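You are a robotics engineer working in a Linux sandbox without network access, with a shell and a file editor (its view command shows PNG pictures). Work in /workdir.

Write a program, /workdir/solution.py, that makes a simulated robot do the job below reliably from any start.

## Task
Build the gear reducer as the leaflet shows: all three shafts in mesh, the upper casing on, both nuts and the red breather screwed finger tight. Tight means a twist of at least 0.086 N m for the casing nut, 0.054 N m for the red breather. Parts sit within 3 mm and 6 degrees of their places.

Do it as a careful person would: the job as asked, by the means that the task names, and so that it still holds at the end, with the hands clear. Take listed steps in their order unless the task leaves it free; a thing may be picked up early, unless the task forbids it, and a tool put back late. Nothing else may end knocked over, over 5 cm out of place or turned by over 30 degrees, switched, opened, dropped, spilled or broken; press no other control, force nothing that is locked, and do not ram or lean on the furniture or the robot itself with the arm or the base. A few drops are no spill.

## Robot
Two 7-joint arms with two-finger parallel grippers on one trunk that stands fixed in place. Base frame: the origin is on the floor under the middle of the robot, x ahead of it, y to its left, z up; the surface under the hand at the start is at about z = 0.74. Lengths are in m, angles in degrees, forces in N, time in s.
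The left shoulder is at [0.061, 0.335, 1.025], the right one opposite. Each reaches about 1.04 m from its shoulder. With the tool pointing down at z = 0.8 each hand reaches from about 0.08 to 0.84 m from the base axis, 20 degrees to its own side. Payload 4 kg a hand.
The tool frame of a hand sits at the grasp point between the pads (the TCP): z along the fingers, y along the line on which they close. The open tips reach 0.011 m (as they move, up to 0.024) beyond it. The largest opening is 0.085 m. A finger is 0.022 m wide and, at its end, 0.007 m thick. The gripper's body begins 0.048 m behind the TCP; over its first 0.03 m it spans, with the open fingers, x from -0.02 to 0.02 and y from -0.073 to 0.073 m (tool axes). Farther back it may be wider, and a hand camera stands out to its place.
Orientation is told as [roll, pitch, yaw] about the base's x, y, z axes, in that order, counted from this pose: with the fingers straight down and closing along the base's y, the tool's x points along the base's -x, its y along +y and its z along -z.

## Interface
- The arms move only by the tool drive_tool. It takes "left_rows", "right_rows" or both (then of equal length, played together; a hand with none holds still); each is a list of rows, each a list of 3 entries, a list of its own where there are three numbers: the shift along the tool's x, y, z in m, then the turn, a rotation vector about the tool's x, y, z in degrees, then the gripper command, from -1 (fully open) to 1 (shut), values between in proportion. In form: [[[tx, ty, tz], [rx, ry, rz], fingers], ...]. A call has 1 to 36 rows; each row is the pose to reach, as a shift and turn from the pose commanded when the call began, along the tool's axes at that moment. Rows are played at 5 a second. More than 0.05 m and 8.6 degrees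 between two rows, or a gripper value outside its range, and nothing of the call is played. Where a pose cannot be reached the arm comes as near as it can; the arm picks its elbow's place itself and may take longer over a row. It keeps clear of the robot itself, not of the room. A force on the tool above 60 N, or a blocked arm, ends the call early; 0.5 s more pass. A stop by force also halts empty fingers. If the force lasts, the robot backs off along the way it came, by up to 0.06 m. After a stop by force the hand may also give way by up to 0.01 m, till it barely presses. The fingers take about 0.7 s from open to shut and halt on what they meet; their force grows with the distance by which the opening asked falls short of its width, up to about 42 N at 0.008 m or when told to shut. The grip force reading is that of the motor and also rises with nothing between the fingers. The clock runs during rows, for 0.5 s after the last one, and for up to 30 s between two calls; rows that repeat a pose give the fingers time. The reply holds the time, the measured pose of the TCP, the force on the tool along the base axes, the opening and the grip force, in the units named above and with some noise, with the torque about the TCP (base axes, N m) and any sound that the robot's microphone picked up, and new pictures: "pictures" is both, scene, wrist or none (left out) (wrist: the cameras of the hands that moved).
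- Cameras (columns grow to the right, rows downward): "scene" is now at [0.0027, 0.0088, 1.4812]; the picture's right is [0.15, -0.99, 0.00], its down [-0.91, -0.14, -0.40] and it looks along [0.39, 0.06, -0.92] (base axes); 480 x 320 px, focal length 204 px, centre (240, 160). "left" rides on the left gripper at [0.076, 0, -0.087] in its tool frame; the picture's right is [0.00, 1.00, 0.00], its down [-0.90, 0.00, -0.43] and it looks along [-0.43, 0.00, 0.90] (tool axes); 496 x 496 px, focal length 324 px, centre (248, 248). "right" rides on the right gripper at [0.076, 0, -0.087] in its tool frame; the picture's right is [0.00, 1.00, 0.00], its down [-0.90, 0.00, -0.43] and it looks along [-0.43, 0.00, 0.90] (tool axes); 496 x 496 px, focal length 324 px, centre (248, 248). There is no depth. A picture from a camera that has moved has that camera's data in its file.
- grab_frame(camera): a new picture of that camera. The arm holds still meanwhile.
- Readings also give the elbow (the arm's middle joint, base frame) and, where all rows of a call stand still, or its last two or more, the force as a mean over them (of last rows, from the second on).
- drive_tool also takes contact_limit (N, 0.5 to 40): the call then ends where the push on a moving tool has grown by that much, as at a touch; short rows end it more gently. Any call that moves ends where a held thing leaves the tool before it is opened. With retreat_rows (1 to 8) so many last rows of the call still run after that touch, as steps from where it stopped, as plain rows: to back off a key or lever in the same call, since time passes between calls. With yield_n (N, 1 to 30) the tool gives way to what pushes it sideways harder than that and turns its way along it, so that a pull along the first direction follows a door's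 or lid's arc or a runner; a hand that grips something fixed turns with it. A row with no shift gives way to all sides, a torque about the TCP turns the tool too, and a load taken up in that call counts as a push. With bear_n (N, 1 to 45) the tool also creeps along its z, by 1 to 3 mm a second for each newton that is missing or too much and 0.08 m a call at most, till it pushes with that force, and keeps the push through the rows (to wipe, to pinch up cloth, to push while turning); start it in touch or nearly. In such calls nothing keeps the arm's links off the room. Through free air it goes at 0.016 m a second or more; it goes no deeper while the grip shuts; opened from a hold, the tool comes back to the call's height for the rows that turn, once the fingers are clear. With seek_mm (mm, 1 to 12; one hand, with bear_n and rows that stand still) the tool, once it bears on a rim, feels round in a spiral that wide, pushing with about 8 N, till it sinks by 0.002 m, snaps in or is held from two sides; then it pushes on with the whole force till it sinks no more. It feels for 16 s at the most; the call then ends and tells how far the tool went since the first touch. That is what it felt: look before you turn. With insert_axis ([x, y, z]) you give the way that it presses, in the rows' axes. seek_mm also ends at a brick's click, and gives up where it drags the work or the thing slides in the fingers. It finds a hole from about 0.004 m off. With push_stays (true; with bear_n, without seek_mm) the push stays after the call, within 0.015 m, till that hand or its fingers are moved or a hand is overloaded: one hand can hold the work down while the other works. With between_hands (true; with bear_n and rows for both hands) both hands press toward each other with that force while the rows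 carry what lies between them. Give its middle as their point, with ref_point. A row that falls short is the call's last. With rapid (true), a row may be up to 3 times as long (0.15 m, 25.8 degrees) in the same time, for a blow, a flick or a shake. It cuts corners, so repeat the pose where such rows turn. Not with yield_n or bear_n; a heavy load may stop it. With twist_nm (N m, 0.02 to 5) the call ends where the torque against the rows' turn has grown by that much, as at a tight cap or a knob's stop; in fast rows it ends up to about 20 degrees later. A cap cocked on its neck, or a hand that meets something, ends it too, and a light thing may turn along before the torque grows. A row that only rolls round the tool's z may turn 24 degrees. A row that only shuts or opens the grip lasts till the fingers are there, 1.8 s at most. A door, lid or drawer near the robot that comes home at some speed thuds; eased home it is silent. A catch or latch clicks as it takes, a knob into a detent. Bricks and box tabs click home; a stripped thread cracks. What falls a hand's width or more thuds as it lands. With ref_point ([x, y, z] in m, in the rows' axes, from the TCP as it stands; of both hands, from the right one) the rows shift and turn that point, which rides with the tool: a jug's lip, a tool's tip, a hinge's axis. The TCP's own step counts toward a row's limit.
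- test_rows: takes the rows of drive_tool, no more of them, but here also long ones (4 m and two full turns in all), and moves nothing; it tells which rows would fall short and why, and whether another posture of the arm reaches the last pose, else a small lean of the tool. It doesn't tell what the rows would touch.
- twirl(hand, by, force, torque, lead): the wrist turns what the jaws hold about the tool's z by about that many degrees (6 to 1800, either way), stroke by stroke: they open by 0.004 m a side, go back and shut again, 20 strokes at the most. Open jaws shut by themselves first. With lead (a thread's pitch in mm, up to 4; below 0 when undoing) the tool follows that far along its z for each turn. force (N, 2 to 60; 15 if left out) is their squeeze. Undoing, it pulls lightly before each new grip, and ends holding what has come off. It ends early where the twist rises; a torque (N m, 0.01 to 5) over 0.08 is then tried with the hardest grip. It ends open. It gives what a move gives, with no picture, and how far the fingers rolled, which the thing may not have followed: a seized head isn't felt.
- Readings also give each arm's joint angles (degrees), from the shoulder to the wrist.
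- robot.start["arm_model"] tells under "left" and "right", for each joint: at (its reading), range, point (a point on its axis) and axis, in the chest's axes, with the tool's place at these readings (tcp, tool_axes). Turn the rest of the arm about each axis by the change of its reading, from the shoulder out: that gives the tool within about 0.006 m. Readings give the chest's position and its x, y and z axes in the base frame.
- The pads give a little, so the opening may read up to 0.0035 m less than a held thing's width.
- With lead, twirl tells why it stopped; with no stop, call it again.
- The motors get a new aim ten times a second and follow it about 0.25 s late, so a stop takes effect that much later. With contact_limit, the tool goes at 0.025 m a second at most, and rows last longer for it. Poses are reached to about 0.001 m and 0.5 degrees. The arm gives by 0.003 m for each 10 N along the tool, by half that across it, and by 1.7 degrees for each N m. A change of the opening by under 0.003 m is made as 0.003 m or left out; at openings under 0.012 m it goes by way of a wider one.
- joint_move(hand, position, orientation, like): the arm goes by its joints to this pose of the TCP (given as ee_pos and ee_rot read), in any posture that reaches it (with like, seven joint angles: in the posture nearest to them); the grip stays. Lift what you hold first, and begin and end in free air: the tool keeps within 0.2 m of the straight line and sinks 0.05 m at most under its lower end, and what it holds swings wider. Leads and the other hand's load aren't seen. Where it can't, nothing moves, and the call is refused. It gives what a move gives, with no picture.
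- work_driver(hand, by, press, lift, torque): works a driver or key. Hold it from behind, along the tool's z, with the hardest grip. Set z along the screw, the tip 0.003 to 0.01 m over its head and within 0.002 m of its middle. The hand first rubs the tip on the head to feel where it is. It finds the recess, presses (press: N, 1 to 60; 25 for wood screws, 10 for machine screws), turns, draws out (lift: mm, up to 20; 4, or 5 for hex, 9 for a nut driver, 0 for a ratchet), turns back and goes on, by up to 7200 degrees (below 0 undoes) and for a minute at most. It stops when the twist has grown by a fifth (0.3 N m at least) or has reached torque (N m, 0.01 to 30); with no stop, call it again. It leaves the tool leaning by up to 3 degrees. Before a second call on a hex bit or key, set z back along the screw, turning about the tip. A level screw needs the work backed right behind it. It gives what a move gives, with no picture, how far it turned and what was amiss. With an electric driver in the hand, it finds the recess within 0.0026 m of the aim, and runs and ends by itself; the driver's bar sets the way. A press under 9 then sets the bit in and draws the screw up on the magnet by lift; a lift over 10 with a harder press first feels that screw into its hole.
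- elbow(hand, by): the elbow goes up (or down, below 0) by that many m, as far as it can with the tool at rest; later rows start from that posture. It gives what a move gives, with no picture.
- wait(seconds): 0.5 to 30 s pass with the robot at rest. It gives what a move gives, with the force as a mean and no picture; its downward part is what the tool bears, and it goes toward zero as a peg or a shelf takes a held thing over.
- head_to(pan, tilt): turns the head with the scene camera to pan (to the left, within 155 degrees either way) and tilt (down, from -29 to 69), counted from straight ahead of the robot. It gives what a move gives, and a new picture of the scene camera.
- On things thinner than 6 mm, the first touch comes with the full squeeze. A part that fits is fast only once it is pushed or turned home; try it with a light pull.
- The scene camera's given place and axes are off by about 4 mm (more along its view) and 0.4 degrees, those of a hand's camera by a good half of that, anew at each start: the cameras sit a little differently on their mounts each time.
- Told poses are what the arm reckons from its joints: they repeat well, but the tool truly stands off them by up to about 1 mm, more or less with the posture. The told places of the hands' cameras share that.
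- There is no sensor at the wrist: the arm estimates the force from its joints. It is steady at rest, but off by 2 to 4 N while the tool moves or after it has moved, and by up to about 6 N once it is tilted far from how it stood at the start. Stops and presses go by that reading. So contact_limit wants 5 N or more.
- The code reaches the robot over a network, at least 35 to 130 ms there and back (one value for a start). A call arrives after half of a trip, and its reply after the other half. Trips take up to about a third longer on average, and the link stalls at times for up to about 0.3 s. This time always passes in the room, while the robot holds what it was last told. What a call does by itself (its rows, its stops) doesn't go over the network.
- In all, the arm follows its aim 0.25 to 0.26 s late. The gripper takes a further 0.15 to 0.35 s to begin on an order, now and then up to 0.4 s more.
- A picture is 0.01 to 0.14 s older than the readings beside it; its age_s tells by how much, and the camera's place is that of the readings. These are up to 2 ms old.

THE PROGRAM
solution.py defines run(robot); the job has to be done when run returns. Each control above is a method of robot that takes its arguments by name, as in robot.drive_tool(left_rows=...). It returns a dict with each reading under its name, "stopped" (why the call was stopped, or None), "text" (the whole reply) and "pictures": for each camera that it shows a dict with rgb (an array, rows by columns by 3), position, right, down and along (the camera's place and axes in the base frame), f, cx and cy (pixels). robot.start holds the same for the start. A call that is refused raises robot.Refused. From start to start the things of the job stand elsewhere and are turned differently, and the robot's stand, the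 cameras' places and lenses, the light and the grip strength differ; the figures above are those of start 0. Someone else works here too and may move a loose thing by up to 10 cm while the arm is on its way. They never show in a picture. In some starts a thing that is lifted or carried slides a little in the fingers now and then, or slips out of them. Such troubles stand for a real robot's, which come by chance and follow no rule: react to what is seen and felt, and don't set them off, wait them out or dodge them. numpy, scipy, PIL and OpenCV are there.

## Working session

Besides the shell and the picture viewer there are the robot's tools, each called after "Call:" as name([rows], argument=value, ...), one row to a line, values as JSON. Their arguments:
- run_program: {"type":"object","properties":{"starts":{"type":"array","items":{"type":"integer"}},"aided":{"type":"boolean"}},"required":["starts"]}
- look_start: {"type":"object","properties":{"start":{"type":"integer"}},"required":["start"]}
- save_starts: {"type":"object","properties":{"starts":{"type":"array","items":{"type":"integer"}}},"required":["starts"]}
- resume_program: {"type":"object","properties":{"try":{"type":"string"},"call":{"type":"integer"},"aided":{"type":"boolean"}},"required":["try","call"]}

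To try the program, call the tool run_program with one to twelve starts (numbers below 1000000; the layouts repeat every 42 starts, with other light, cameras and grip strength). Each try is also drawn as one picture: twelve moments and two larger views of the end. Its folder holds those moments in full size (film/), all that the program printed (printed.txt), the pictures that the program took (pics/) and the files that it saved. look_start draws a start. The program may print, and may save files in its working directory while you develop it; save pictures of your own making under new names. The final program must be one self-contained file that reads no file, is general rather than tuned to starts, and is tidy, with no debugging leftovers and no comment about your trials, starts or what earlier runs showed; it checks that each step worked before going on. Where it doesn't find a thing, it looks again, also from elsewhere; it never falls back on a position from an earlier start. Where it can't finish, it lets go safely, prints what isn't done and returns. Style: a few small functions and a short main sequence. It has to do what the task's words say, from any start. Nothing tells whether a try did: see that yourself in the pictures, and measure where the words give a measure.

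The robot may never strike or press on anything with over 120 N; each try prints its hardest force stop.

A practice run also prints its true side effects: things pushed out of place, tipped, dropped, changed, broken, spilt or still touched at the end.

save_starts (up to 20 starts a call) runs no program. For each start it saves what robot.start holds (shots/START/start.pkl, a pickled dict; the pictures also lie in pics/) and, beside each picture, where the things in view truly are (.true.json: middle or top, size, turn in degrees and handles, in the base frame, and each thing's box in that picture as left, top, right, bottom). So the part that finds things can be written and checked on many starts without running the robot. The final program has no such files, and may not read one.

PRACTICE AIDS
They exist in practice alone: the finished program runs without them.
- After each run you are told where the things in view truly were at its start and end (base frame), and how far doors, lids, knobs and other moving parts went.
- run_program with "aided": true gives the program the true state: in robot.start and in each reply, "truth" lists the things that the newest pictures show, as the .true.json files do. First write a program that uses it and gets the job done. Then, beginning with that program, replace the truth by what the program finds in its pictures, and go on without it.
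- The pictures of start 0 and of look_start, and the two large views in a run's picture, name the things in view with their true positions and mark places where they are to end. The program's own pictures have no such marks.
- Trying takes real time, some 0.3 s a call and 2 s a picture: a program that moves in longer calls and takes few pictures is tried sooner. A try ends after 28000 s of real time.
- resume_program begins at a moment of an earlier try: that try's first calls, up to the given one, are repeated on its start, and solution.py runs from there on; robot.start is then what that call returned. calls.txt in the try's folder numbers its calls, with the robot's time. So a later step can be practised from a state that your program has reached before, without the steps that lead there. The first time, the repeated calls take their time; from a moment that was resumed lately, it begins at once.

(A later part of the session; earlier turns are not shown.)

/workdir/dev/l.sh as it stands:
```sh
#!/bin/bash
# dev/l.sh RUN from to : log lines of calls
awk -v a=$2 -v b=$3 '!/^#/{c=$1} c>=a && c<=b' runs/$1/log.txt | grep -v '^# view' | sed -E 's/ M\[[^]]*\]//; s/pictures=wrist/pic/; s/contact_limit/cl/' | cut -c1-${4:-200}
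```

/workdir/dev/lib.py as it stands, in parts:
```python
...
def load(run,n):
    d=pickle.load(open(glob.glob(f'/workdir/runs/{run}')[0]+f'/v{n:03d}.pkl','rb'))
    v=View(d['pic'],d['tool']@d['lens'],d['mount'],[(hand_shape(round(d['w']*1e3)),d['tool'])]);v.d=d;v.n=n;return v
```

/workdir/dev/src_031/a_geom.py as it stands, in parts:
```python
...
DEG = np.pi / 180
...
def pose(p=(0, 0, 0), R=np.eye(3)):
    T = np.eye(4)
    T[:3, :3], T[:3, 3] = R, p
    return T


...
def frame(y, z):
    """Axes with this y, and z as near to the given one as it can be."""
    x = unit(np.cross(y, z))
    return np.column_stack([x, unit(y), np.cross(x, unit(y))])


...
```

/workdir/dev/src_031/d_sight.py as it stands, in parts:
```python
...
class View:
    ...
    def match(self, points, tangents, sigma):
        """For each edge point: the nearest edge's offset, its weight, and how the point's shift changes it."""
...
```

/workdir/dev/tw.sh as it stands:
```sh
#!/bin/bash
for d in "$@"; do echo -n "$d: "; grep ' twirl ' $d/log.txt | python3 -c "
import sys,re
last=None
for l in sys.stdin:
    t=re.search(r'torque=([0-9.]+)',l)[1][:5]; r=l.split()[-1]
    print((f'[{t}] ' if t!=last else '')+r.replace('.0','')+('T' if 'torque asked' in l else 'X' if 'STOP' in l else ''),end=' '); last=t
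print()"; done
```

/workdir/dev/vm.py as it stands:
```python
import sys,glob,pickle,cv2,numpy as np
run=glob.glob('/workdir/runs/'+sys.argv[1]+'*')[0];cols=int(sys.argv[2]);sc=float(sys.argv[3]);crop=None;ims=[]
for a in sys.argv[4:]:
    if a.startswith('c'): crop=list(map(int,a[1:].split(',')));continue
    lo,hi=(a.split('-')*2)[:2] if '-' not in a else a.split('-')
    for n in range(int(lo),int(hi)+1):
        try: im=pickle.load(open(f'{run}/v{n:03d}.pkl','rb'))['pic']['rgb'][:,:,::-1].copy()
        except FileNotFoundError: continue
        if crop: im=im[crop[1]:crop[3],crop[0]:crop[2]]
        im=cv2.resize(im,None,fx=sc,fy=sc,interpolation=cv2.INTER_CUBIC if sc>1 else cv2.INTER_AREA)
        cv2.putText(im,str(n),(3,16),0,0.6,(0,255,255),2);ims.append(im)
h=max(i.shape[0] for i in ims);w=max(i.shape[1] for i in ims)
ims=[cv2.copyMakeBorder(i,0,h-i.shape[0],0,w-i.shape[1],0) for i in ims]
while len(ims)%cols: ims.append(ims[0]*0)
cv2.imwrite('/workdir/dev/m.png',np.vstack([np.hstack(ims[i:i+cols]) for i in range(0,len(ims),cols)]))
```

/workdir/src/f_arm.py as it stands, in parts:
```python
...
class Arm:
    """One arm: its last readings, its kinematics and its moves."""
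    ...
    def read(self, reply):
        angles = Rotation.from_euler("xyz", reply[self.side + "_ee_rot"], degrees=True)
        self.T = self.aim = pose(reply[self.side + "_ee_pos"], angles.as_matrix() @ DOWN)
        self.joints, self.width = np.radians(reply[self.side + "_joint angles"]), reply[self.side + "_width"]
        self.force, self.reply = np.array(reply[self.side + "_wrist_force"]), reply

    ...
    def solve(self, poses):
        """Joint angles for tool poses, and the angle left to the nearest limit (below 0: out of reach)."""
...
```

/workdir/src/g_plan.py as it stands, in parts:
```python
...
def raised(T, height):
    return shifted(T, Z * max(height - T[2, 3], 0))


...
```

```bash
cd /workdir; python3 dev/vm.py 033_start96 2 1 255-258; dev/l.sh 033_start99 326 346 240
```

```text
328 909.4 r D 26 p[410.8 -287.2 855.6] r[-32.4 -29.1 119.2] F[0.0 1.8 0.9] w85.1 g0.1 q[-40.0 32.0 -14.0 132.0 -63.0 40.0 16.0]   
329 912.1 r D 10 p[405.6 -300.2 791.6] r[0.2 -52.9 66.2] F[-0.3 0.4 -0.6] w85.1 g0.0 q[-45.0 51.0 -8.0 131.0 -74.0 46.0 -0.0]   
330 912.9 r D 1 pic p[405.6 -300.2 791.8] r[0.1 -52.8 66.2] F[-0.3 0.5 -0.6] w85.1 g0.1 q[-45.0 51.0 -8.0 131.0 -74.0 46.0 -0.0]   
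# reach_for BREATHER v[77] [432.0, -240.4, 750.0] z[-0.404, -0.912, 0.064] x[-0.012, -0.065, -0.998] moved [-0.1, 0.1, 0.6] [-0.1, -0.9, 0.1] s[0.58]
331 915.1 r D 3 p[405.1 -300.1 791.9] r[0.1 -52.8 66.3] F[-0.3 1.1 -0.5] w30.8 g0.0 q[-45.0 51.0 -8.0 131.0 -74.0 46.0 -0.0]   
332 916.2 r D 2 p[412.6 -282.3 777.0] r[-1.4 -53.2 67.0] F[-1.1 0.3 -0.3] w30.8 g0.0 q[-44.0 54.0 -10.0 132.0 -82.0 44.0 7.0]   
333 918.3 r D 7 cl=10 p[419.7 -268.5 764.5] r[-1.4 -53.3 67.1] F[-0.9 0.9 -0.1] w30.8 g0.2 q[-42.0 57.0 -13.0 132.0 -86.0 42.0 10.0]   
334 920.0 r D 3 p[419.6 -268.5 764.6] r[-1.4 -53.3 67.1] F[-0.8 0.8 -0.1] w19.9 g25.2 q[-42.0 57.0 -13.0 132.0 -86.0 42.0 10.0]   
335 921.2 r D 3 p[419.3 -268.3 778.4] r[-1.4 -53.3 67.1] F[-0.2 1.0 -0.6] w19.9 g25.7 q[-42.0 55.0 -13.0 132.0 -85.0 42.0 8.0]   
336 922.1 r D 1 pic p[419.4 -268.4 778.5] r[-1.4 -53.3 67.1] F[-0.3 1.0 -0.6] w19.9 g25.8 q[-42.0 55.0 -13.0 132.0 -85.0 42.0 8.0]   
# check_load BREATHER v[78] [431.9, -240.5, 763.8] z[-0.401, -0.914, 0.063] x[-0.01, -0.064, -0.998] moved [0.1, -0.2, -0.1] [0.1, -0.1, 0.2] s[0.59]
# test right hand would fall short: row 24, 25, 26, 27, 28, 29, 30, 31, 32, 33 (row 24: joint 5, 7 at its end (1 is at the shoulder); sho
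# test right hand would fall short: row 24, 25, 26, 27, 28, 29, 30, 31, 32, 33 (row 24: joint 5, 7 at its end (1 is at the shoulder); sho
# test right hand would fall short: row 24, 25, 26, 27, 28, 29, 30, 31, 32, 33 (row 24: joint 5, 7 at its end (1 is at the shoulder); sho
# test right hand would fall short: row 20, 21, 22, 23, 24, 25, 26 (row 20: joint 5, 7 at its end (1 is at the shoulder); short by 0.003 
341 929.6 r D 26 p[456.0 -268.4 814.1] r[19.0 9.3 -91.6] F[0.4 0.2 -0.1] w19.9 g25.6 q[-8.0 28.0 -14.0 134.0 -147.0 1.0 -130.0]   
342 932.4 r D 25 p[471.1 -271.6 814.3] r[14.2 13.4 -153.7] F[0.3 0.7 0.2] w19.9 g26.0 q[34.0 30.0 22.0 128.0 -176.0 -8.0 -174.0]   right hand out of reach approached as far as the arm can: row 11 (row 11: joint 5 7 at its end (1 is at the s
343 933.4 r D 16 p[471.0 -271.6 814.4] r[14.1 13.4 -153.7] F[0.2 0.7 0.1] w19.9 g26.0 q[34.0 30.0 22.0 128.0 -176.0 -8.0 -174.0]   right hand out of reach approached as far as the arm can: row 1 (row 1: joint 5 7 at its end (1 is at the sho
344 934.5 r D 17 p[471.1 -272.5 814.1] r[14.1 13.4 -153.7] F[0.4 0.7 0.3] w19.9 g25.9 q[33.0 30.0 22.0 128.0 -176.0 -8.0 -174.0]   right hand out of reach approached as far as the arm can: row 2 (row 2: joint 5 7 at its end (1 is at the sho
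# carry FAILED the right arm: it fell short
# MISHAP the right arm: it fell short
# ENDED 8 call 344 cpu 2
# STEP 9 red breather
345 935.6 r wait seconds=0.5 p[471.2 -272.5 814.2] r[14.1 13.4 -153.7] F[0.3 0.7 0.2] w19.9 g25.8 q[33.0 30.0 22.0 128.0 -176.0 -8.0 -174.0]   
# test right hand would fall short: row 2, 3 (row 2: joint 5, 7 at its end (1 is at the shoulder); short by 0.031 m and 1.0 degrees; anot
# test right hand would fall short: row 2, 3 (row 2: joint 5, 7 at its end (1 is at the shoulder); short by 0.031 m and 1.0 degrees; anot
# test right hand would fall short: row 2, 3 (row 2: joint 5, 7 at its end (1 is at the shoulder); short by 0.031 m and 1.0 degrees; anot
```

View /workdir/dev/m.png

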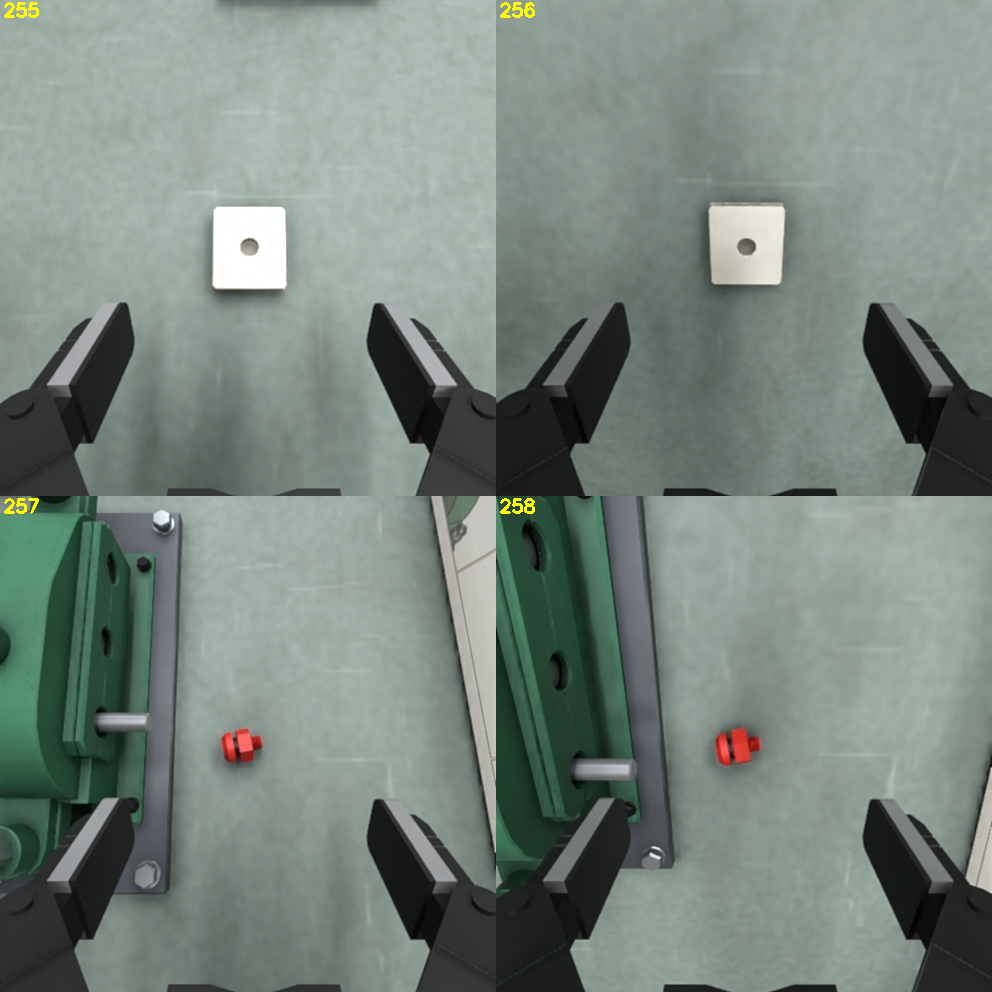

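```bash
cd /workdir; dev/tw.sh runs/033_start99; dev/l.sh 033_start99 786 810 230 | grep -v ' D [23] '; dev/l.sh 033_start99 872 902 230 | grep -v ' D [23] '; head -30 dev/t6.py; cat dev/reg.py | head -50
```

```text
runs/033_start99: [0.194] 540 540 540 168T 1T [0.197] 540 540 540 165T 1T [0.18] 540 540 283T 2T 3T 2T 
786 1747.7 r D 5 p[531.5 27.8 913.7] r[0.1 -0.1 -29.6] F[0.8 -0.4 1.4] w42.3 g0.0 q[19.0 51.0 -41.0 64.0 -148.0 -76.0 -86.0]   
# test right hand would fall short: row 11, 12 (row 11: joint 7 at its end (1 is at the shoulder); short by 0.002 m and 26.0 degrees; ano
# test right hand would fall short: row 11, 12 (row 11: joint 7 at its end (1 is at the shoulder); short by 0.003 m and 23.0 degrees; ano
# test right hand would fall short: row 11, 12 (row 11: joint 7 at its end (1 is at the shoulder); short by 0.002 m and 22.0 degrees; ano
# test right hand would fall short: row 11, 12 (row 11: joint 7 at its end (1 is at the shoulder); short by 0.002 m and 27.0 degrees; ano
# test right hand would fall short: row 11, 12 (row 11: joint 7 at its end (1 is at the shoulder); short by 0.002 m and 22.0 degrees; ano
# test right hand would fall short: row 11, 12 (row 11: joint 7 at its end (1 is at the shoulder); short by 0.003 m and 27.0 degrees; ano
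# test right hand would fall short: row 10, 11, 12, 13 (row 10: joint 6, 7 at its end (1 is at the shoulder); short by 0.001 m and 6.0 de
# test right hand would fall short: row 11, 12 (row 11: joint 7 at its end (1 is at the shoulder); short by 0.002 m and 21.0 degrees; ano
# test right hand would fall short: row 11, 12 (row 11: joint 7 at its end (1 is at the shoulder); short by 0.002 m and 29.0 degrees; ano
# test right hand would fall short: row 10, 11, 12, 13 (row 10: joint 6, 7 at its end (1 is at the shoulder); short by 0.002 m and 6.0 de
# test right hand would fall short: row 11, 12 (row 11: joint 7 at its end (1 is at the shoulder); short by 0.005 m and 22.0 degrees; ano
# test right hand would fall short: row 11, 12 (row 11: joint 7 at its end (1 is at the shoulder); short by 0.003 m and 21.0 degrees; ano
# test right hand would fall short: row 10, 11 (row 10: joint 7 at its end (1 is at the shoulder); short by 0.003 m and 17.0 degrees; ano
# test right hand would fall short: row 10, 11 (row 10: joint 7 at its end (1 is at the shoulder); short by 0.003 m and 18.0 degrees; ano
# test right hand would fall short: row 10, 11 (row 10: joint 7 at its end (1 is at the shoulder); short by 0.001 m and 11.0 degrees; ano
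# test right hand would fall short: row 10, 11 (row 10: joint 6, 7 at its end (1 is at the shoulder); short by 0.004 m and 25.0 degrees; 
# test right hand would fall short: row 10, 11 (row 10: joint 7 at its end (1 is at the shoulder); short by 0.002 m and 11.0 degrees; ano
# test right hand would fall short: row 10, 11 (row 10: joint 6, 7 at its end (1 is at the shoulder); short by 0.005 m and 28.0 degrees; 
# test right hand would fall short: row 10, 11, 12 (row 10: joint 6, 7 at its end (1 is at the shoulder); short by 0.002 m and 26.0 degre
807 1778.1 r D 21 p[532.4 29.2 927.4] r[-3.0 -0.7 124.7] F[-0.1 0.8 1.2] w85.1 g0.1 q[10.0 59.0 -71.0 66.0 -124.0 -84.0 55.0]   
808 1781.7 r D 15 p[532.4 30.3 936.6] r[0.3 5.0 -134.8] F[-0.3 1.0 1.3] w85.1 g0.0 q[8.0 65.0 -85.0 68.0 -113.0 -91.0 150.0]   
809 1782.6 r D 1 pic p[532.4 30.2 936.7] r[0.3 5.0 -134.9] F[-0.4 0.9 1.3] w85.1 g0.0 q[8.0 65.0 -85.0 68.0 -113.0 -91.0 150.0]   
# settle red breather v[181] [531.8, 28.7, 845.5] z[0.0, 0.0, 1.0] x[0.119, 0.993, -0.0] moved [0.6, 0.8, 3.6] s[0.59]
# true_up UPPER v[181] [531.2, 42.2, 794.0] z[-0.0, -0.0, 1.0] x[-0.001, -1.0, -0.0] moved [-0.1, 0.3, -0.2] [0.0, -0.0, 0.2] s[0.56]
# seated [-0.5, 0.7, 3.7] z[-0.0, 0.0, 1.0] x[-0.993, 0.118, -0.0]
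# MISHAP the red breather is not down on its seat
# ENDED 12 call 809 cpu 48
# STEP 13 red breather
810 1783.8 r wait seconds=0.5 p[532.4 30.2 936.7] r[0.3 5.0 -134.9] F[-0.2 1.0 1.3] w85.1 g0.0 q[8.0 65.0 -85.0 68.0 -113.0 -91.0 150.0]   
872 1874.6 r D 9 p[619.0 -560.2 949.7] r[-0.1 25.2 -135.0] F[0.5 0.3 2.3] w85.1 g0.0 q[-42.0 42.0 -13.0 70.0 -18.0 64.0 84.0]   
873 1875.4 r D 1 pic p[618.8 -560.2 949.9] r[0.0 25.2 -134.9] F[0.5 0.3 2.4] w85.1 g0.1 q[-42.0 42.0 -13.0 70.0 -18.0 64.0 84.0]   
# still shaft rest 0.57
# still plug block 0.72
# still red breather 0.55
874 1879.6 r D 12 p[349.6 -619.7 980.6] r[-0.1 0.0 -90.3] F[-0.6 0.0 1.3] w85.1 g0.1 q[-57.0 18.0 -15.0 98.0 5.0 65.0 130.0]   
876 1884.5 l D 20 p[531.7 73.8 924.9] r[0.3 34.9 90.3] F[-1.8 0.5 -1.2] w85.1 g0.1 q[-17.0 42.0 -44.0 94.0 -8.0 43.0 79.0]   
877 1885.4 l D 1 pic p[531.6 74.2 924.9] r[0.3 34.9 90.3] F[-1.7 0.2 -1.3] w85.1 g0.1 q[-17.0 42.0 -44.0 94.0 -8.0 43.0 79.0]   
879 1887.7 l D 7 p[532.0 26.9 936.6] r[-0.1 5.0 90.0] F[-0.6 0.4 0.6] w85.1 g0.0 q[18.0 40.0 -24.0 74.0 12.0 66.0 50.0]   
880 1888.5 l D 1 pic p[531.9 26.9 936.7] r[-0.1 5.0 90.0] F[-0.8 0.4 0.6] w85.1 g0.0 q[18.0 39.0 -24.0 74.0 12.0 66.0 50.0]   
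# settle red breather v[200, 201] [531.0, 28.7, 842.3] z[0.0, -0.0, 1.0] x[-0.78, 0.626, 0.0] moved [0.1, 0.6, -0.5] s[0.65, 0.59]
# plan red breather left grip [531.0, 28.7, 869.1] z[0.0, 0.0, -1.0] x[-0.626, -0.78, 0.0] to [531.0, 28.7, 869.1] z[-0.0, -0.0, -1.0] x[-0.626, -0.78, -0.0]
882 1892.0 l D 9 p[530.7 28.8 914.1] r[0.3 0.0 51.5] F[-1.5 0.4 2.3] w85.1 g0.0 q[17.0 44.0 -30.0 72.0 22.0 70.0 81.0]   
883 1893.8 l elbow hand=left by=0.2 p[530.9 28.9 913.6] r[0.3 0.0 51.5] F[-0.8 1.2 0.0] w85.1 g0.1 q[29.0 40.0 -6.0 73.0 4.0 67.0 93.0]   
884 1894.6 l D 1 pic p[531.1 28.9 913.7] r[0.3 0.0 51.5] F[-0.9 1.2 0.1] w85.1 g0.0 q[29.0 40.0 -6.0 73.0 4.0 67.0 93.0]   
# reach_for BREATHER v[202] [531.4, 28.4, 842.5] z[-0.005, -0.003, 1.0] x[-0.783, 0.622, -0.002] moved [0.4, -0.4, 0.2] [0.2, -0.3, 0.3] s[0.59]
887 1899.6 l D 7 cl=10 p[531.6 28.1 868.7] r[0.0 -0.3 51.5] F[-1.9 0.6 0.0] w30.8 g0.1 q[30.0 43.0 -6.0 76.0 5.0 60.0 92.0]   
891 1915.9 l twirl hand=left by=540 lead=1.5 torque=0.18 force=20 p[531.3 28.1 869.9] r[-0.2 0.0 44.6] F[-2.4 -0.8 -1.2] w30.0 g0.0 q[28.0 43.0 -8.0 77.0 6.0 60.0 98.0] STOP the twist at the wrist rose to the torque asked for 3.0 
894 1930.0 l twirl hand=left by=180 lead=1.5 torque=0.18 force=20 p[531.1 28.4 868.9] r[-0.4 0.0 35.1] F[-1.6 -0.5 0.5] w31.1 g0.0 q[26.0 43.0 -11.0 77.0 9.0 60.0 106.0] STOP the twist at the wrist rose to the torque asked for 2.0
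896 1933.3 l D 5 p[530.6 28.1 914.0] r[-0.4 0.0 35.1] F[-1.5 0.1 -0.3] w42.0 g0.1 q[26.0 40.0 -12.0 73.0 8.0 66.0 106.0]   
898 1937.8 l D 15 p[531.1 74.2 925.3] r[0.3 34.8 90.5] F[-1.2 -1.0 -1.4] w85.1 g0.0 q[-3.0 35.0 -20.0 95.0 -31.0 48.0 98.0]   
899 1938.7 l D 1 pic p[531.2 74.1 925.4] r[0.3 34.8 90.4] F[-1.2 -1.0 -1.5] w85.1 g0.1 q[-3.0 35.0 -20.0 95.0 -31.0 48.0 98.0]   
901 1941.0 l D 7 p[531.2 26.5 936.3] r[-0.2 4.9 90.1] F[-1.5 -0.1 0.1] w85.1 g0.0 q[29.0 37.0 -2.0 74.0 -3.0 66.0 60.0]   
902 1941.8 l D 1 pic p[531.3 26.6 936.4] r[-0.2 4.9 90.1] F[-1.7 -0.1 0.2] w85.1 g0.0 q[29.0 37.0 -2.0 75.0 -3.0 66.0 60.0]   
# settle red breather v[203, 204] [531.0, 28.6, 842.7] z[-0.0, -0.0, 1.0] x[-0.782, 0.623, -0.0] moved [-0.3, 0.2, 0.3] s[0.66, 0.61]
# true_up UPPER v[203, 204] [531.1, 42.0, 793.2] z[-0.0, -0.0, 1.0] x[-0.001, -1.0, -0.0] moved [-0.1, -0.2, -0.8] [0.0, -0.0, 0.0] s[0.5, 0.51]
# seated [-0.5, -0.0, 1.7] z[-0.0, 0.0, 1.0] x[-0.622, -0.783, 0.0]
# DONE 13 call 902 cpu 5
import sys
exec(open('/workdir/dev/lib.py').read())
# t6 run partindex views...
ims=[]
shapes=[LEAFLET,LOWER,UPPER,REST,BLOCK,OUTPUT,PINION,COUNTER,BREATHER,NUT,NUT]
k=int(sys.argv[2])
for n in map(int,sys.argv[3:]):
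    v=load(sys.argv[1],n)
    T=v.d['tool']@v.d['load'][1] if v.d['load'] else v.d['parts'][k]
    print(n,[(t['name'],t['centre']) for t in v.d['truth'] if norm(np.array(t['centre'])-T[:3,3])<0.08])
    try: ims.append(draw(v,[(shapes[k],T)],size=400,pad=40))
    except Exception as e: print(e)
tile(ims,3)
import sys
exec(open('/workdir/dev/lib.py').read())
L=[]
def note(*a): L.append(a)
for run in sys.argv[1:]:
    d=f'/workdir/runs/{run}'
    st=pickle.load(open(d+'/state1.pkl','rb'))
    V=[load(run,n) for n in range(1,19)]
    for v in V: v.mount=st['arms'][v.d['side']=='right'][0]
    class R: start=st['start']
    job=Job(R); job.leaflet.T,job.lower.T=st['parts'][0][0],st['parts'][1][0]
    p=pickle.load(open(sorted(glob.glob(d+'/s[0-9]*.pkl'))[-1],'rb'))['pic']; job.leaflet.T=refine(LEAFLET,shifted(find_leaflet(View(p,camera_pose(p))),-X*0.012),V,(20,20,0.1,0.05,0.05,5),(12,10,8,6,4,3,2))[0]
    t=time.time(); L.clear(); take_stock(job,V); out=[]
    for p,(T,f),l in zip(job.loose,st['parts'][2:],L):
        if p.T is None: out.append(p.name+f' NONE {l[2]}'); continue
        ref=[U for q,(U,_) in zip(job.loose,st['parts'][2:]) if q.shape is p.shape and U is not None]
        if p.shape is NUT: ref=[pose(t['centre']) for v in V for t in v.d['truth'] or [] if 'nut' in t['name']]
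        U=min(ref,key=lambda U:gap(U,p.T)[0])
        a=norm(swing(U[:3,2],p.T[:3,2]))/DEG
        out.append(f"{p.name.split()[0]} {gap(U,p.T)[0]*1e3:.0f}mm {min(a,180-a) if p.shape is NUT else a:.0f}d {l[2][0]}")
    print(run,f'{time.time()-t:.0f}s',' | '.join(out),flush=True)
```

```bash
cd /workdir; cat dev/lib.py | head -40; cat > dev/t31.py <<'EOF'
import sys,re
exec(open('/workdir/dev/lib.py').read())
rows=[]
for d in sys.argv[1:]:
    st=pickle.load(open(d+'/state1.pkl','rb'))
    class R: start=st['start']
    arms={s:Arm(R,s) for s in ('left','right')}
    L=open(d+'/log.txt').read().split('\n')
    for i,l in enumerate(L):
        m=re.match(r'# plan (.*) (left|right) grip (.*) to (.*)',l)
        if not m: continue
        def P(s):
            p,z,x=[np.array(eval(t)) for t in re.findall(r'\[[^]]*\]',s)]
            return pose(p*1e-3, frame(np.cross(z,x),z))
        A,B=P(m[3]),P(m[4]); arm=arms[m[2]]
        arm.T=pose((9,9,9))
        path=[raised(A,0.82),*arm.path(raised(A,0.82),raised(B,0.82),0.05,15*DEG)]
        q,room=arm.solve(path)
        tests=0;out='?';j6=[]
        for k in L[i+1:]:
            if k.startswith('# test'): tests+=1
            if k.startswith('# check_load'): j6=[];tests=0
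            mm=re.search(r' q\[([^]]*)\]',k)
            if mm and k.split()[2]==m[2][0]: j6.append(float(mm[1].split()[5]))
            if k.startswith('# carry'): out=k[8:60]; break
            if k.startswith('# MISHAP') or k.startswith('# DONE'): out='-'; break
        rows.append((room.min()/DEG,q[:,5].min()/DEG,min(room[0],room[-1])/DEG,d[5:],m[1],m[2],tests,min(j6 or [99]),out))
rows.sort()
print(len(rows))
for r in rows[:45]: print('%.0f j6 %.0f ends %.0f'%r[:3],*r[3:])
print('...')
for r in rows[45:]:
    if r[6]>=3 or 'short' in r[8] or r[7]<12: print('%.0f j6 %.0f ends %.0f'%r[:3],*r[3:])
EOF
python3 dev/t31.py runs/029_* runs/03[1-3]_*
```

```text
import glob,pickle,json,time
for _f in sorted(glob.glob('/workdir/src/*.py')): exec(compile(open(_f).read(),_f,'exec'))
def draw(v,items,sc=3,pad=12,size=None,gamma=1):
    U=[]
    for sh,T in items:
        i=v.edges_of(sh,T,[it for it in items if it[1] is not T]);U.append(v.pixels(place(T,sh.points[i])))
    U=np.vstack(U) if U else np.zeros((0,2))
    if len(U) and pad is not None: lo=np.maximum(U.min(0)-pad,0).astype(int);hi=np.minimum(U.max(0)+pad,v.size).astype(int)
    else: lo=np.zeros(2,int);hi=v.size
    if size: sc=size/max(hi-lo)
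    im=cv2.resize(v.rgb[lo[1]:hi[1],lo[0]:hi[0],::-1],None,fx=sc,fy=sc,interpolation=cv2.INTER_CUBIC)
    if gamma!=1: im=(255*(im/255.)**gamma).astype(np.uint8)
    for u in ((U-lo+0.5)*sc-0.5): cv2.circle(im,tuple((u*8).astype(int)),6,(255,0,255),-1,cv2.LINE_AA,3)
    return im
def tile(ims,cols,out='dev/m.png'):
    h=max(i.shape[0] for i in ims);w=max(i.shape[1] for i in ims)
    ims=[cv2.copyMakeBorder(i,0,h-i.shape[0],0,w-i.shape[1],0) for i in ims]
    while len(ims)%cols: ims.append(ims[0]*0)
    cv2.imwrite(out,np.vstack([np.hstack(ims[i:i+cols]) for i in range(0,len(ims),cols)]))
class Fake:
    def __init__(s,n): s.start=pickle.load(open(f'/workdir/shots/{n}/start.pkl','rb'))
def load(run,n):
    d=pickle.load(open(glob.glob(f'/workdir/runs/{run}')[0]+f'/v{n:03d}.pkl','rb'))
    v=View(d['pic'],d['tool']@d['lens'],d['mount'],[(hand_shape(round(d['w']*1e3)),d['tool'])]);v.d=d;v.n=n;return v
257
-12 j6 -0 ends 11 033_start99 red breather right 4 -9.0 FAILED the right arm: it fell short
-12 j6 -1 ends 11 033_start99 red breather right 4 -8.0 FAILED the right arm: it fell short
-12 j6 0 ends 24 033_start99 red breather right 0 -88.0  [0.3s]
-11 j6 1 ends 13 033_start99 red breather right 4 18.0 FAILED the right arm: stopped in row 19 (right hand)
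-9 j6 -17 ends 12 032_start93 red breather right 0 61.0  [0.5s]
-6 j6 -37 ends 12 032_start92 red breather right 0 75.0  [0.5s]
2 j6 14 ends 12 029_start65 red breather right 0 23.0  [0.6s]
11 j6 70 ends 11 033_start95 red breather right 0 78.0  [1.2s]
11 j6 23 ends 27 029_start71 red breather left 0 61.0  [0.6s]
12 j6 26 ends 12 031_start84 casing nut right 0 45.0  [1.3s]
13 j6 38 ends 13 031_start87 casing nut right 0 41.0  [0.4s]
14 j6 27 ends 14 032_start92 casing nut right 0 57.0  [1.1s]
14 j6 31 ends 14 031_start85 output shaft left 0 84.0  [1.9s]
15 j6 27 ends 40 032_start91 red breather left 0 52.0  [0.6s]
15 j6 66 ends 15 032_start90 casing nut right 0 70.0  [1.8s]
16 j6 58 ends 16 033_start96 red breather right 0 72.0  [1.3s]
16 j6 28 ends 16 029_start69 casing nut right 0 62.0  [1.8s]
16 j6 37 ends 16 031_start86 pinion shaft left 0 52.0  [1.5s]
17 j6 82 ends 17 031_start87 red breather right 0 90.0  [0.6s]
17 j6 92 ends 17 031_start88 red breather right 0 95.0  [0.5s]
17 j6 29 ends 17 032_start89 output shaft right 0 56.0  [1.8s]
17 j6 29 ends 17 033_start95 casing nut right 0 64.0  [2.1s]
18 j6 30 ends 18 032_start91 pinion shaft left 0 57.0 FAILED the left arm: stopped in row 22 (left hand): 
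18 j6 30 ends 18 031_start87 pinion shaft left 0 52.0  [1.4s]
18 j6 30 ends 18 031_start88 pinion shaft left 0 56.0 FAILED the left arm: stopped in row 18 (left hand): 
19 j6 31 ends 19 031_start88 red breather right 0 48.0  [2.2s]
19 j6 31 ends 19 031_start86 red breather right 0 48.0  [2.9s]
19 j6 31 ends 19 029_start69 pinion shaft left 0 56.0  [2.1s]
19 j6 31 ends 19 033_start98 red breather right 0 59.0  [2.0s]
19 j6 31 ends 19 031_start87 red breather right 0 49.0  [2.6s]
19 j6 46 ends 19 033_start98 red breather right 0 58.0  [1.1s]
20 j6 32 ends 20 029_start67 pinion shaft left 0 49.0  [2.0s]
21 j6 33 ends 23 032_start94 output shaft left 0 56.0  [2.4s]
21 j6 70 ends 21 032_start90 upper casing right 0 82.0  [2.3s]
21 j6 33 ends 21 033_start100 pinion shaft left 0 58.0  [1.7s]
21 j6 93 ends 21 029_start65 red breather right 0 92.0  [0.5s]
22 j6 34 ends 22 029_start65 pinion shaft left 0 57.0  [2.0s]
22 j6 34 ends 23 029_start67 red breather left 0 50.0  [2.5s]
22 j6 34 ends 22 031_start68 casing nut left 0 35.0 -
22 j6 85 ends 22 029_start69 red breather right 0 83.0  [0.6s]
22 j6 34 ends 22 029_start70 casing nut right 0 50.0  [1.0s]
22 j6 34 ends 22 029_start71 countershaft left 0 70.0 FAILED the left arm: stopped in row 34 (left hand): 
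22 j6 34 ends 22 032_start89 casing nut right 0 45.0 FAILED the right arm: stopped in row 10 (right hand)
23 j6 35 ends 30 032_start92 countershaft left 0 64.0  [2.7s]
23 j6 35 ends 23 032_start90 output shaft left 0 46.0 FAILED the left arm: stopped in row 8 (left hand): t
...
23 j6 42 ends 23 031_start85 red breather right 0 6.0  [0.6s]
28 j6 52 ends 28 033_start96 countershaft left 3 73.0  [1.3s]
28 j6 40 ends 28 033_start99 red breather right 0 -78.0  [1.4s]
```

```bash
cd /workdir; dev/l.sh 033_start96 796 814 260; python3 - <<'EOF'
import pickle
for n in (201,202,203,204,215,222,223,224):
    d=pickle.load(open(f'/workdir/runs/033_start96/v{n:03d}.pkl','rb'))
    print(n,[(t['centre'],t['yaw'],t['tilt']) for t in d['truth'] if 'breather' in t['name']])
EOF
python3 dev/t6.py 033_start96 8 201 202 203
```

```text
796 1729.2 r D 1 pic p[545.3 -378.4 846.4] r[-0.2 4.9 -90.0] F[0.0 0.0 -0.5] w85.3 g0.0 q[-2.0 37.0 10.0 94.0 -14.0 51.0 110.0]   
# settle plug block v[199, 200] [545.5, -381.1, 751.5] z[-0.0, 0.0, 1.0] x[-0.002, -1.0, 0.0] moved [-0.1, -0.8, -0.0] s[0.79, 0.81]
798 1731.4 r D 7 p[618.1 -425.0 852.8] r[0.0 35.1 -90.0] F[0.6 0.8 0.3] w85.3 g0.0 q[-28.0 56.0 -3.0 64.0 -30.0 79.0 126.0]   
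799 1732.2 r D 1 pic p[617.6 -424.9 852.1] r[-0.1 35.2 -90.0] F[0.6 0.9 0.1] w85.3 g0.1 q[-28.0 56.0 -3.0 64.0 -30.0 79.0 126.0]   
801 1734.4 r D 7 p[617.4 -373.6 844.9] r[-0.1 5.1 -90.1] F[0.7 0.2 0.0] w85.3 g0.0 q[-2.0 45.0 11.0 78.0 -15.0 59.0 107.0]   
802 1735.2 r D 1 pic p[617.4 -373.7 844.9] r[-0.1 5.1 -90.1] F[0.7 0.1 0.0] w85.3 g0.0 q[-2.0 45.0 11.0 78.0 -15.0 59.0 107.0]   
# settle red breather v[201, 202] [617.9, -376.3, 749.4] z[0.876, 0.477, 0.07] x[0.061, 0.033, -0.998] moved [0.0, 0.0, -0.0] s[0.57, 0.47]
# settle red breather v[201, 202] [617.9, -376.4, 748.5] z[0.878, 0.475, 0.063] x[0.037, 0.063, -0.997] moved [0.0, 0.0, 0.0] s[0.58, 0.51]
# plan red breather none
# plan red breather right grip [627.1, -371.3, 774.0] z[0.0, 0.0, -1.0] x[-0.878, -0.478, 0.0] to [489.1, -285.2, 774.0] z[0.0, -0.0, -1.0] x[-0.866, 0.5, -0.0]
804 1749.2 r D 21 p[623.6 -372.2 827.7] r[-1.0 -1.6 114.3] F[-0.7 0.1 -0.6] w85.3 g0.0 q[19.0 54.0 49.0 79.0 -44.0 67.0 -30.0]   
805 1752.5 r D 13 p[626.5 -371.6 818.5] r[0.1 0.0 28.5] F[-0.8 -0.2 0.6] w85.3 g0.0 q[26.0 62.0 66.0 79.0 -56.0 74.0 -110.0]   
806 1754.9 r elbow hand=right by=0.2 p[627.3 -371.8 819.1] r[0.0 -0.1 28.5] F[-0.3 0.0 0.8] w85.3 g0.1 q[5.0 48.0 17.0 78.0 -15.0 56.0 -136.0]   
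807 1755.8 r D 1 pic p[627.1 -371.6 818.7] r[0.0 -0.1 28.5] F[-0.3 -0.3 0.9] w85.3 g0.1 q[5.0 48.0 17.0 78.0 -15.0 56.0 -136.0]   
# reach_for BREATHER v[203] [618.9, -376.1, 749.7] z[0.867, 0.493, 0.072] x[0.065, 0.031, -0.997] moved [1.0, 0.2, 0.3] [-0.2, -0.3, 1.0] s[0.62]
808 1757.8 r D 3 p[627.1 -371.6 818.7] r[0.0 -0.1 28.5] F[-0.3 -0.1 0.9] w31.3 g0.0 q[5.0 48.0 17.0 78.0 -15.0 56.0 -136.0]   
809 1758.8 r D 2 p[628.1 -370.7 794.4] r[-0.5 0.1 29.5] F[-0.9 0.2 0.2] w31.3 g0.0 q[5.0 50.0 17.0 79.0 -16.0 53.0 -135.0]   
810 1760.9 r D 7 cl=10 p[627.1 -370.6 773.6] r[-0.5 0.1 29.5] F[0.2 0.0 0.6] w31.3 g0.0 q[5.0 52.0 16.0 80.0 -16.0 51.0 -135.0]   
811 1762.7 r D 3 p[629.0 -369.0 784.4] r[-0.6 -0.1 29.5] F[-3.7 2.5 16.7] w0.0 g33.0 q[5.0 51.0 17.0 79.0 -16.0 52.0 -135.0]   
# relay FAILED the fingers missed the red breather
# MISHAP the fingers missed the red breather
# ENDED 13 call 811 cpu 26
# STEP 14 red breather
812 1763.8 r wait seconds=0.5 p[629.0 -369.0 784.4] r[-0.6 -0.1 29.5] F[-3.6 2.5 17.0] w0.0 g33.4 q[5.0 51.0 17.0 79.0 -16.0 52.0 -135.0]   
813 1766.0 r D 3 p[629.1 -368.8 784.3] r[-0.5 0.1 29.5] F[-0.3 0.1 0.1] w10.9 g0.2 q[5.0 51.0 17.0 79.0 -16.0 52.0 -135.0]   
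814 1767.4 r D 4 p[627.7 -370.7 819.6] r[-0.5 0.1 29.5] F[0.1 0.4 0.0] w10.9 g0.0 q[6.0 48.0 18.0 78.0 -15.0 56.0 -135.0]   
201 [([0.623, -0.373, 0.75], -56.0, 87), ([1.03, -0.57, 0.765], -84.0, 0)]
202 [([0.623, -0.373, 0.75], -56.0, 87)]
203 [([0.623, -0.373, 0.75], -56.0, 87)]
204 [([0.623, -0.373, 0.75], -57.0, 88)]
215 []
222 [([0.623, -0.373, 0.75], -57.0, 88)]
223 [([0.623, -0.373, 0.75], -57.0, 88)]
224 [([0.623, -0.373, 0.75], -57.0, 88), ([1.03, -0.57, 0.765], -84.0, 0)]
201 [('red breather', [0.623, -0.373, 0.75]), ('plug block', [0.545, -0.38, 0.746])]
202 [('red breather', [0.623, -0.373, 0.75]), ('plug block', [0.545, -0.38, 0.746])]
203 [('red breather', [0.623, -0.373, 0.75]), ('plug block', [0.545, -0.38, 0.746])]
```

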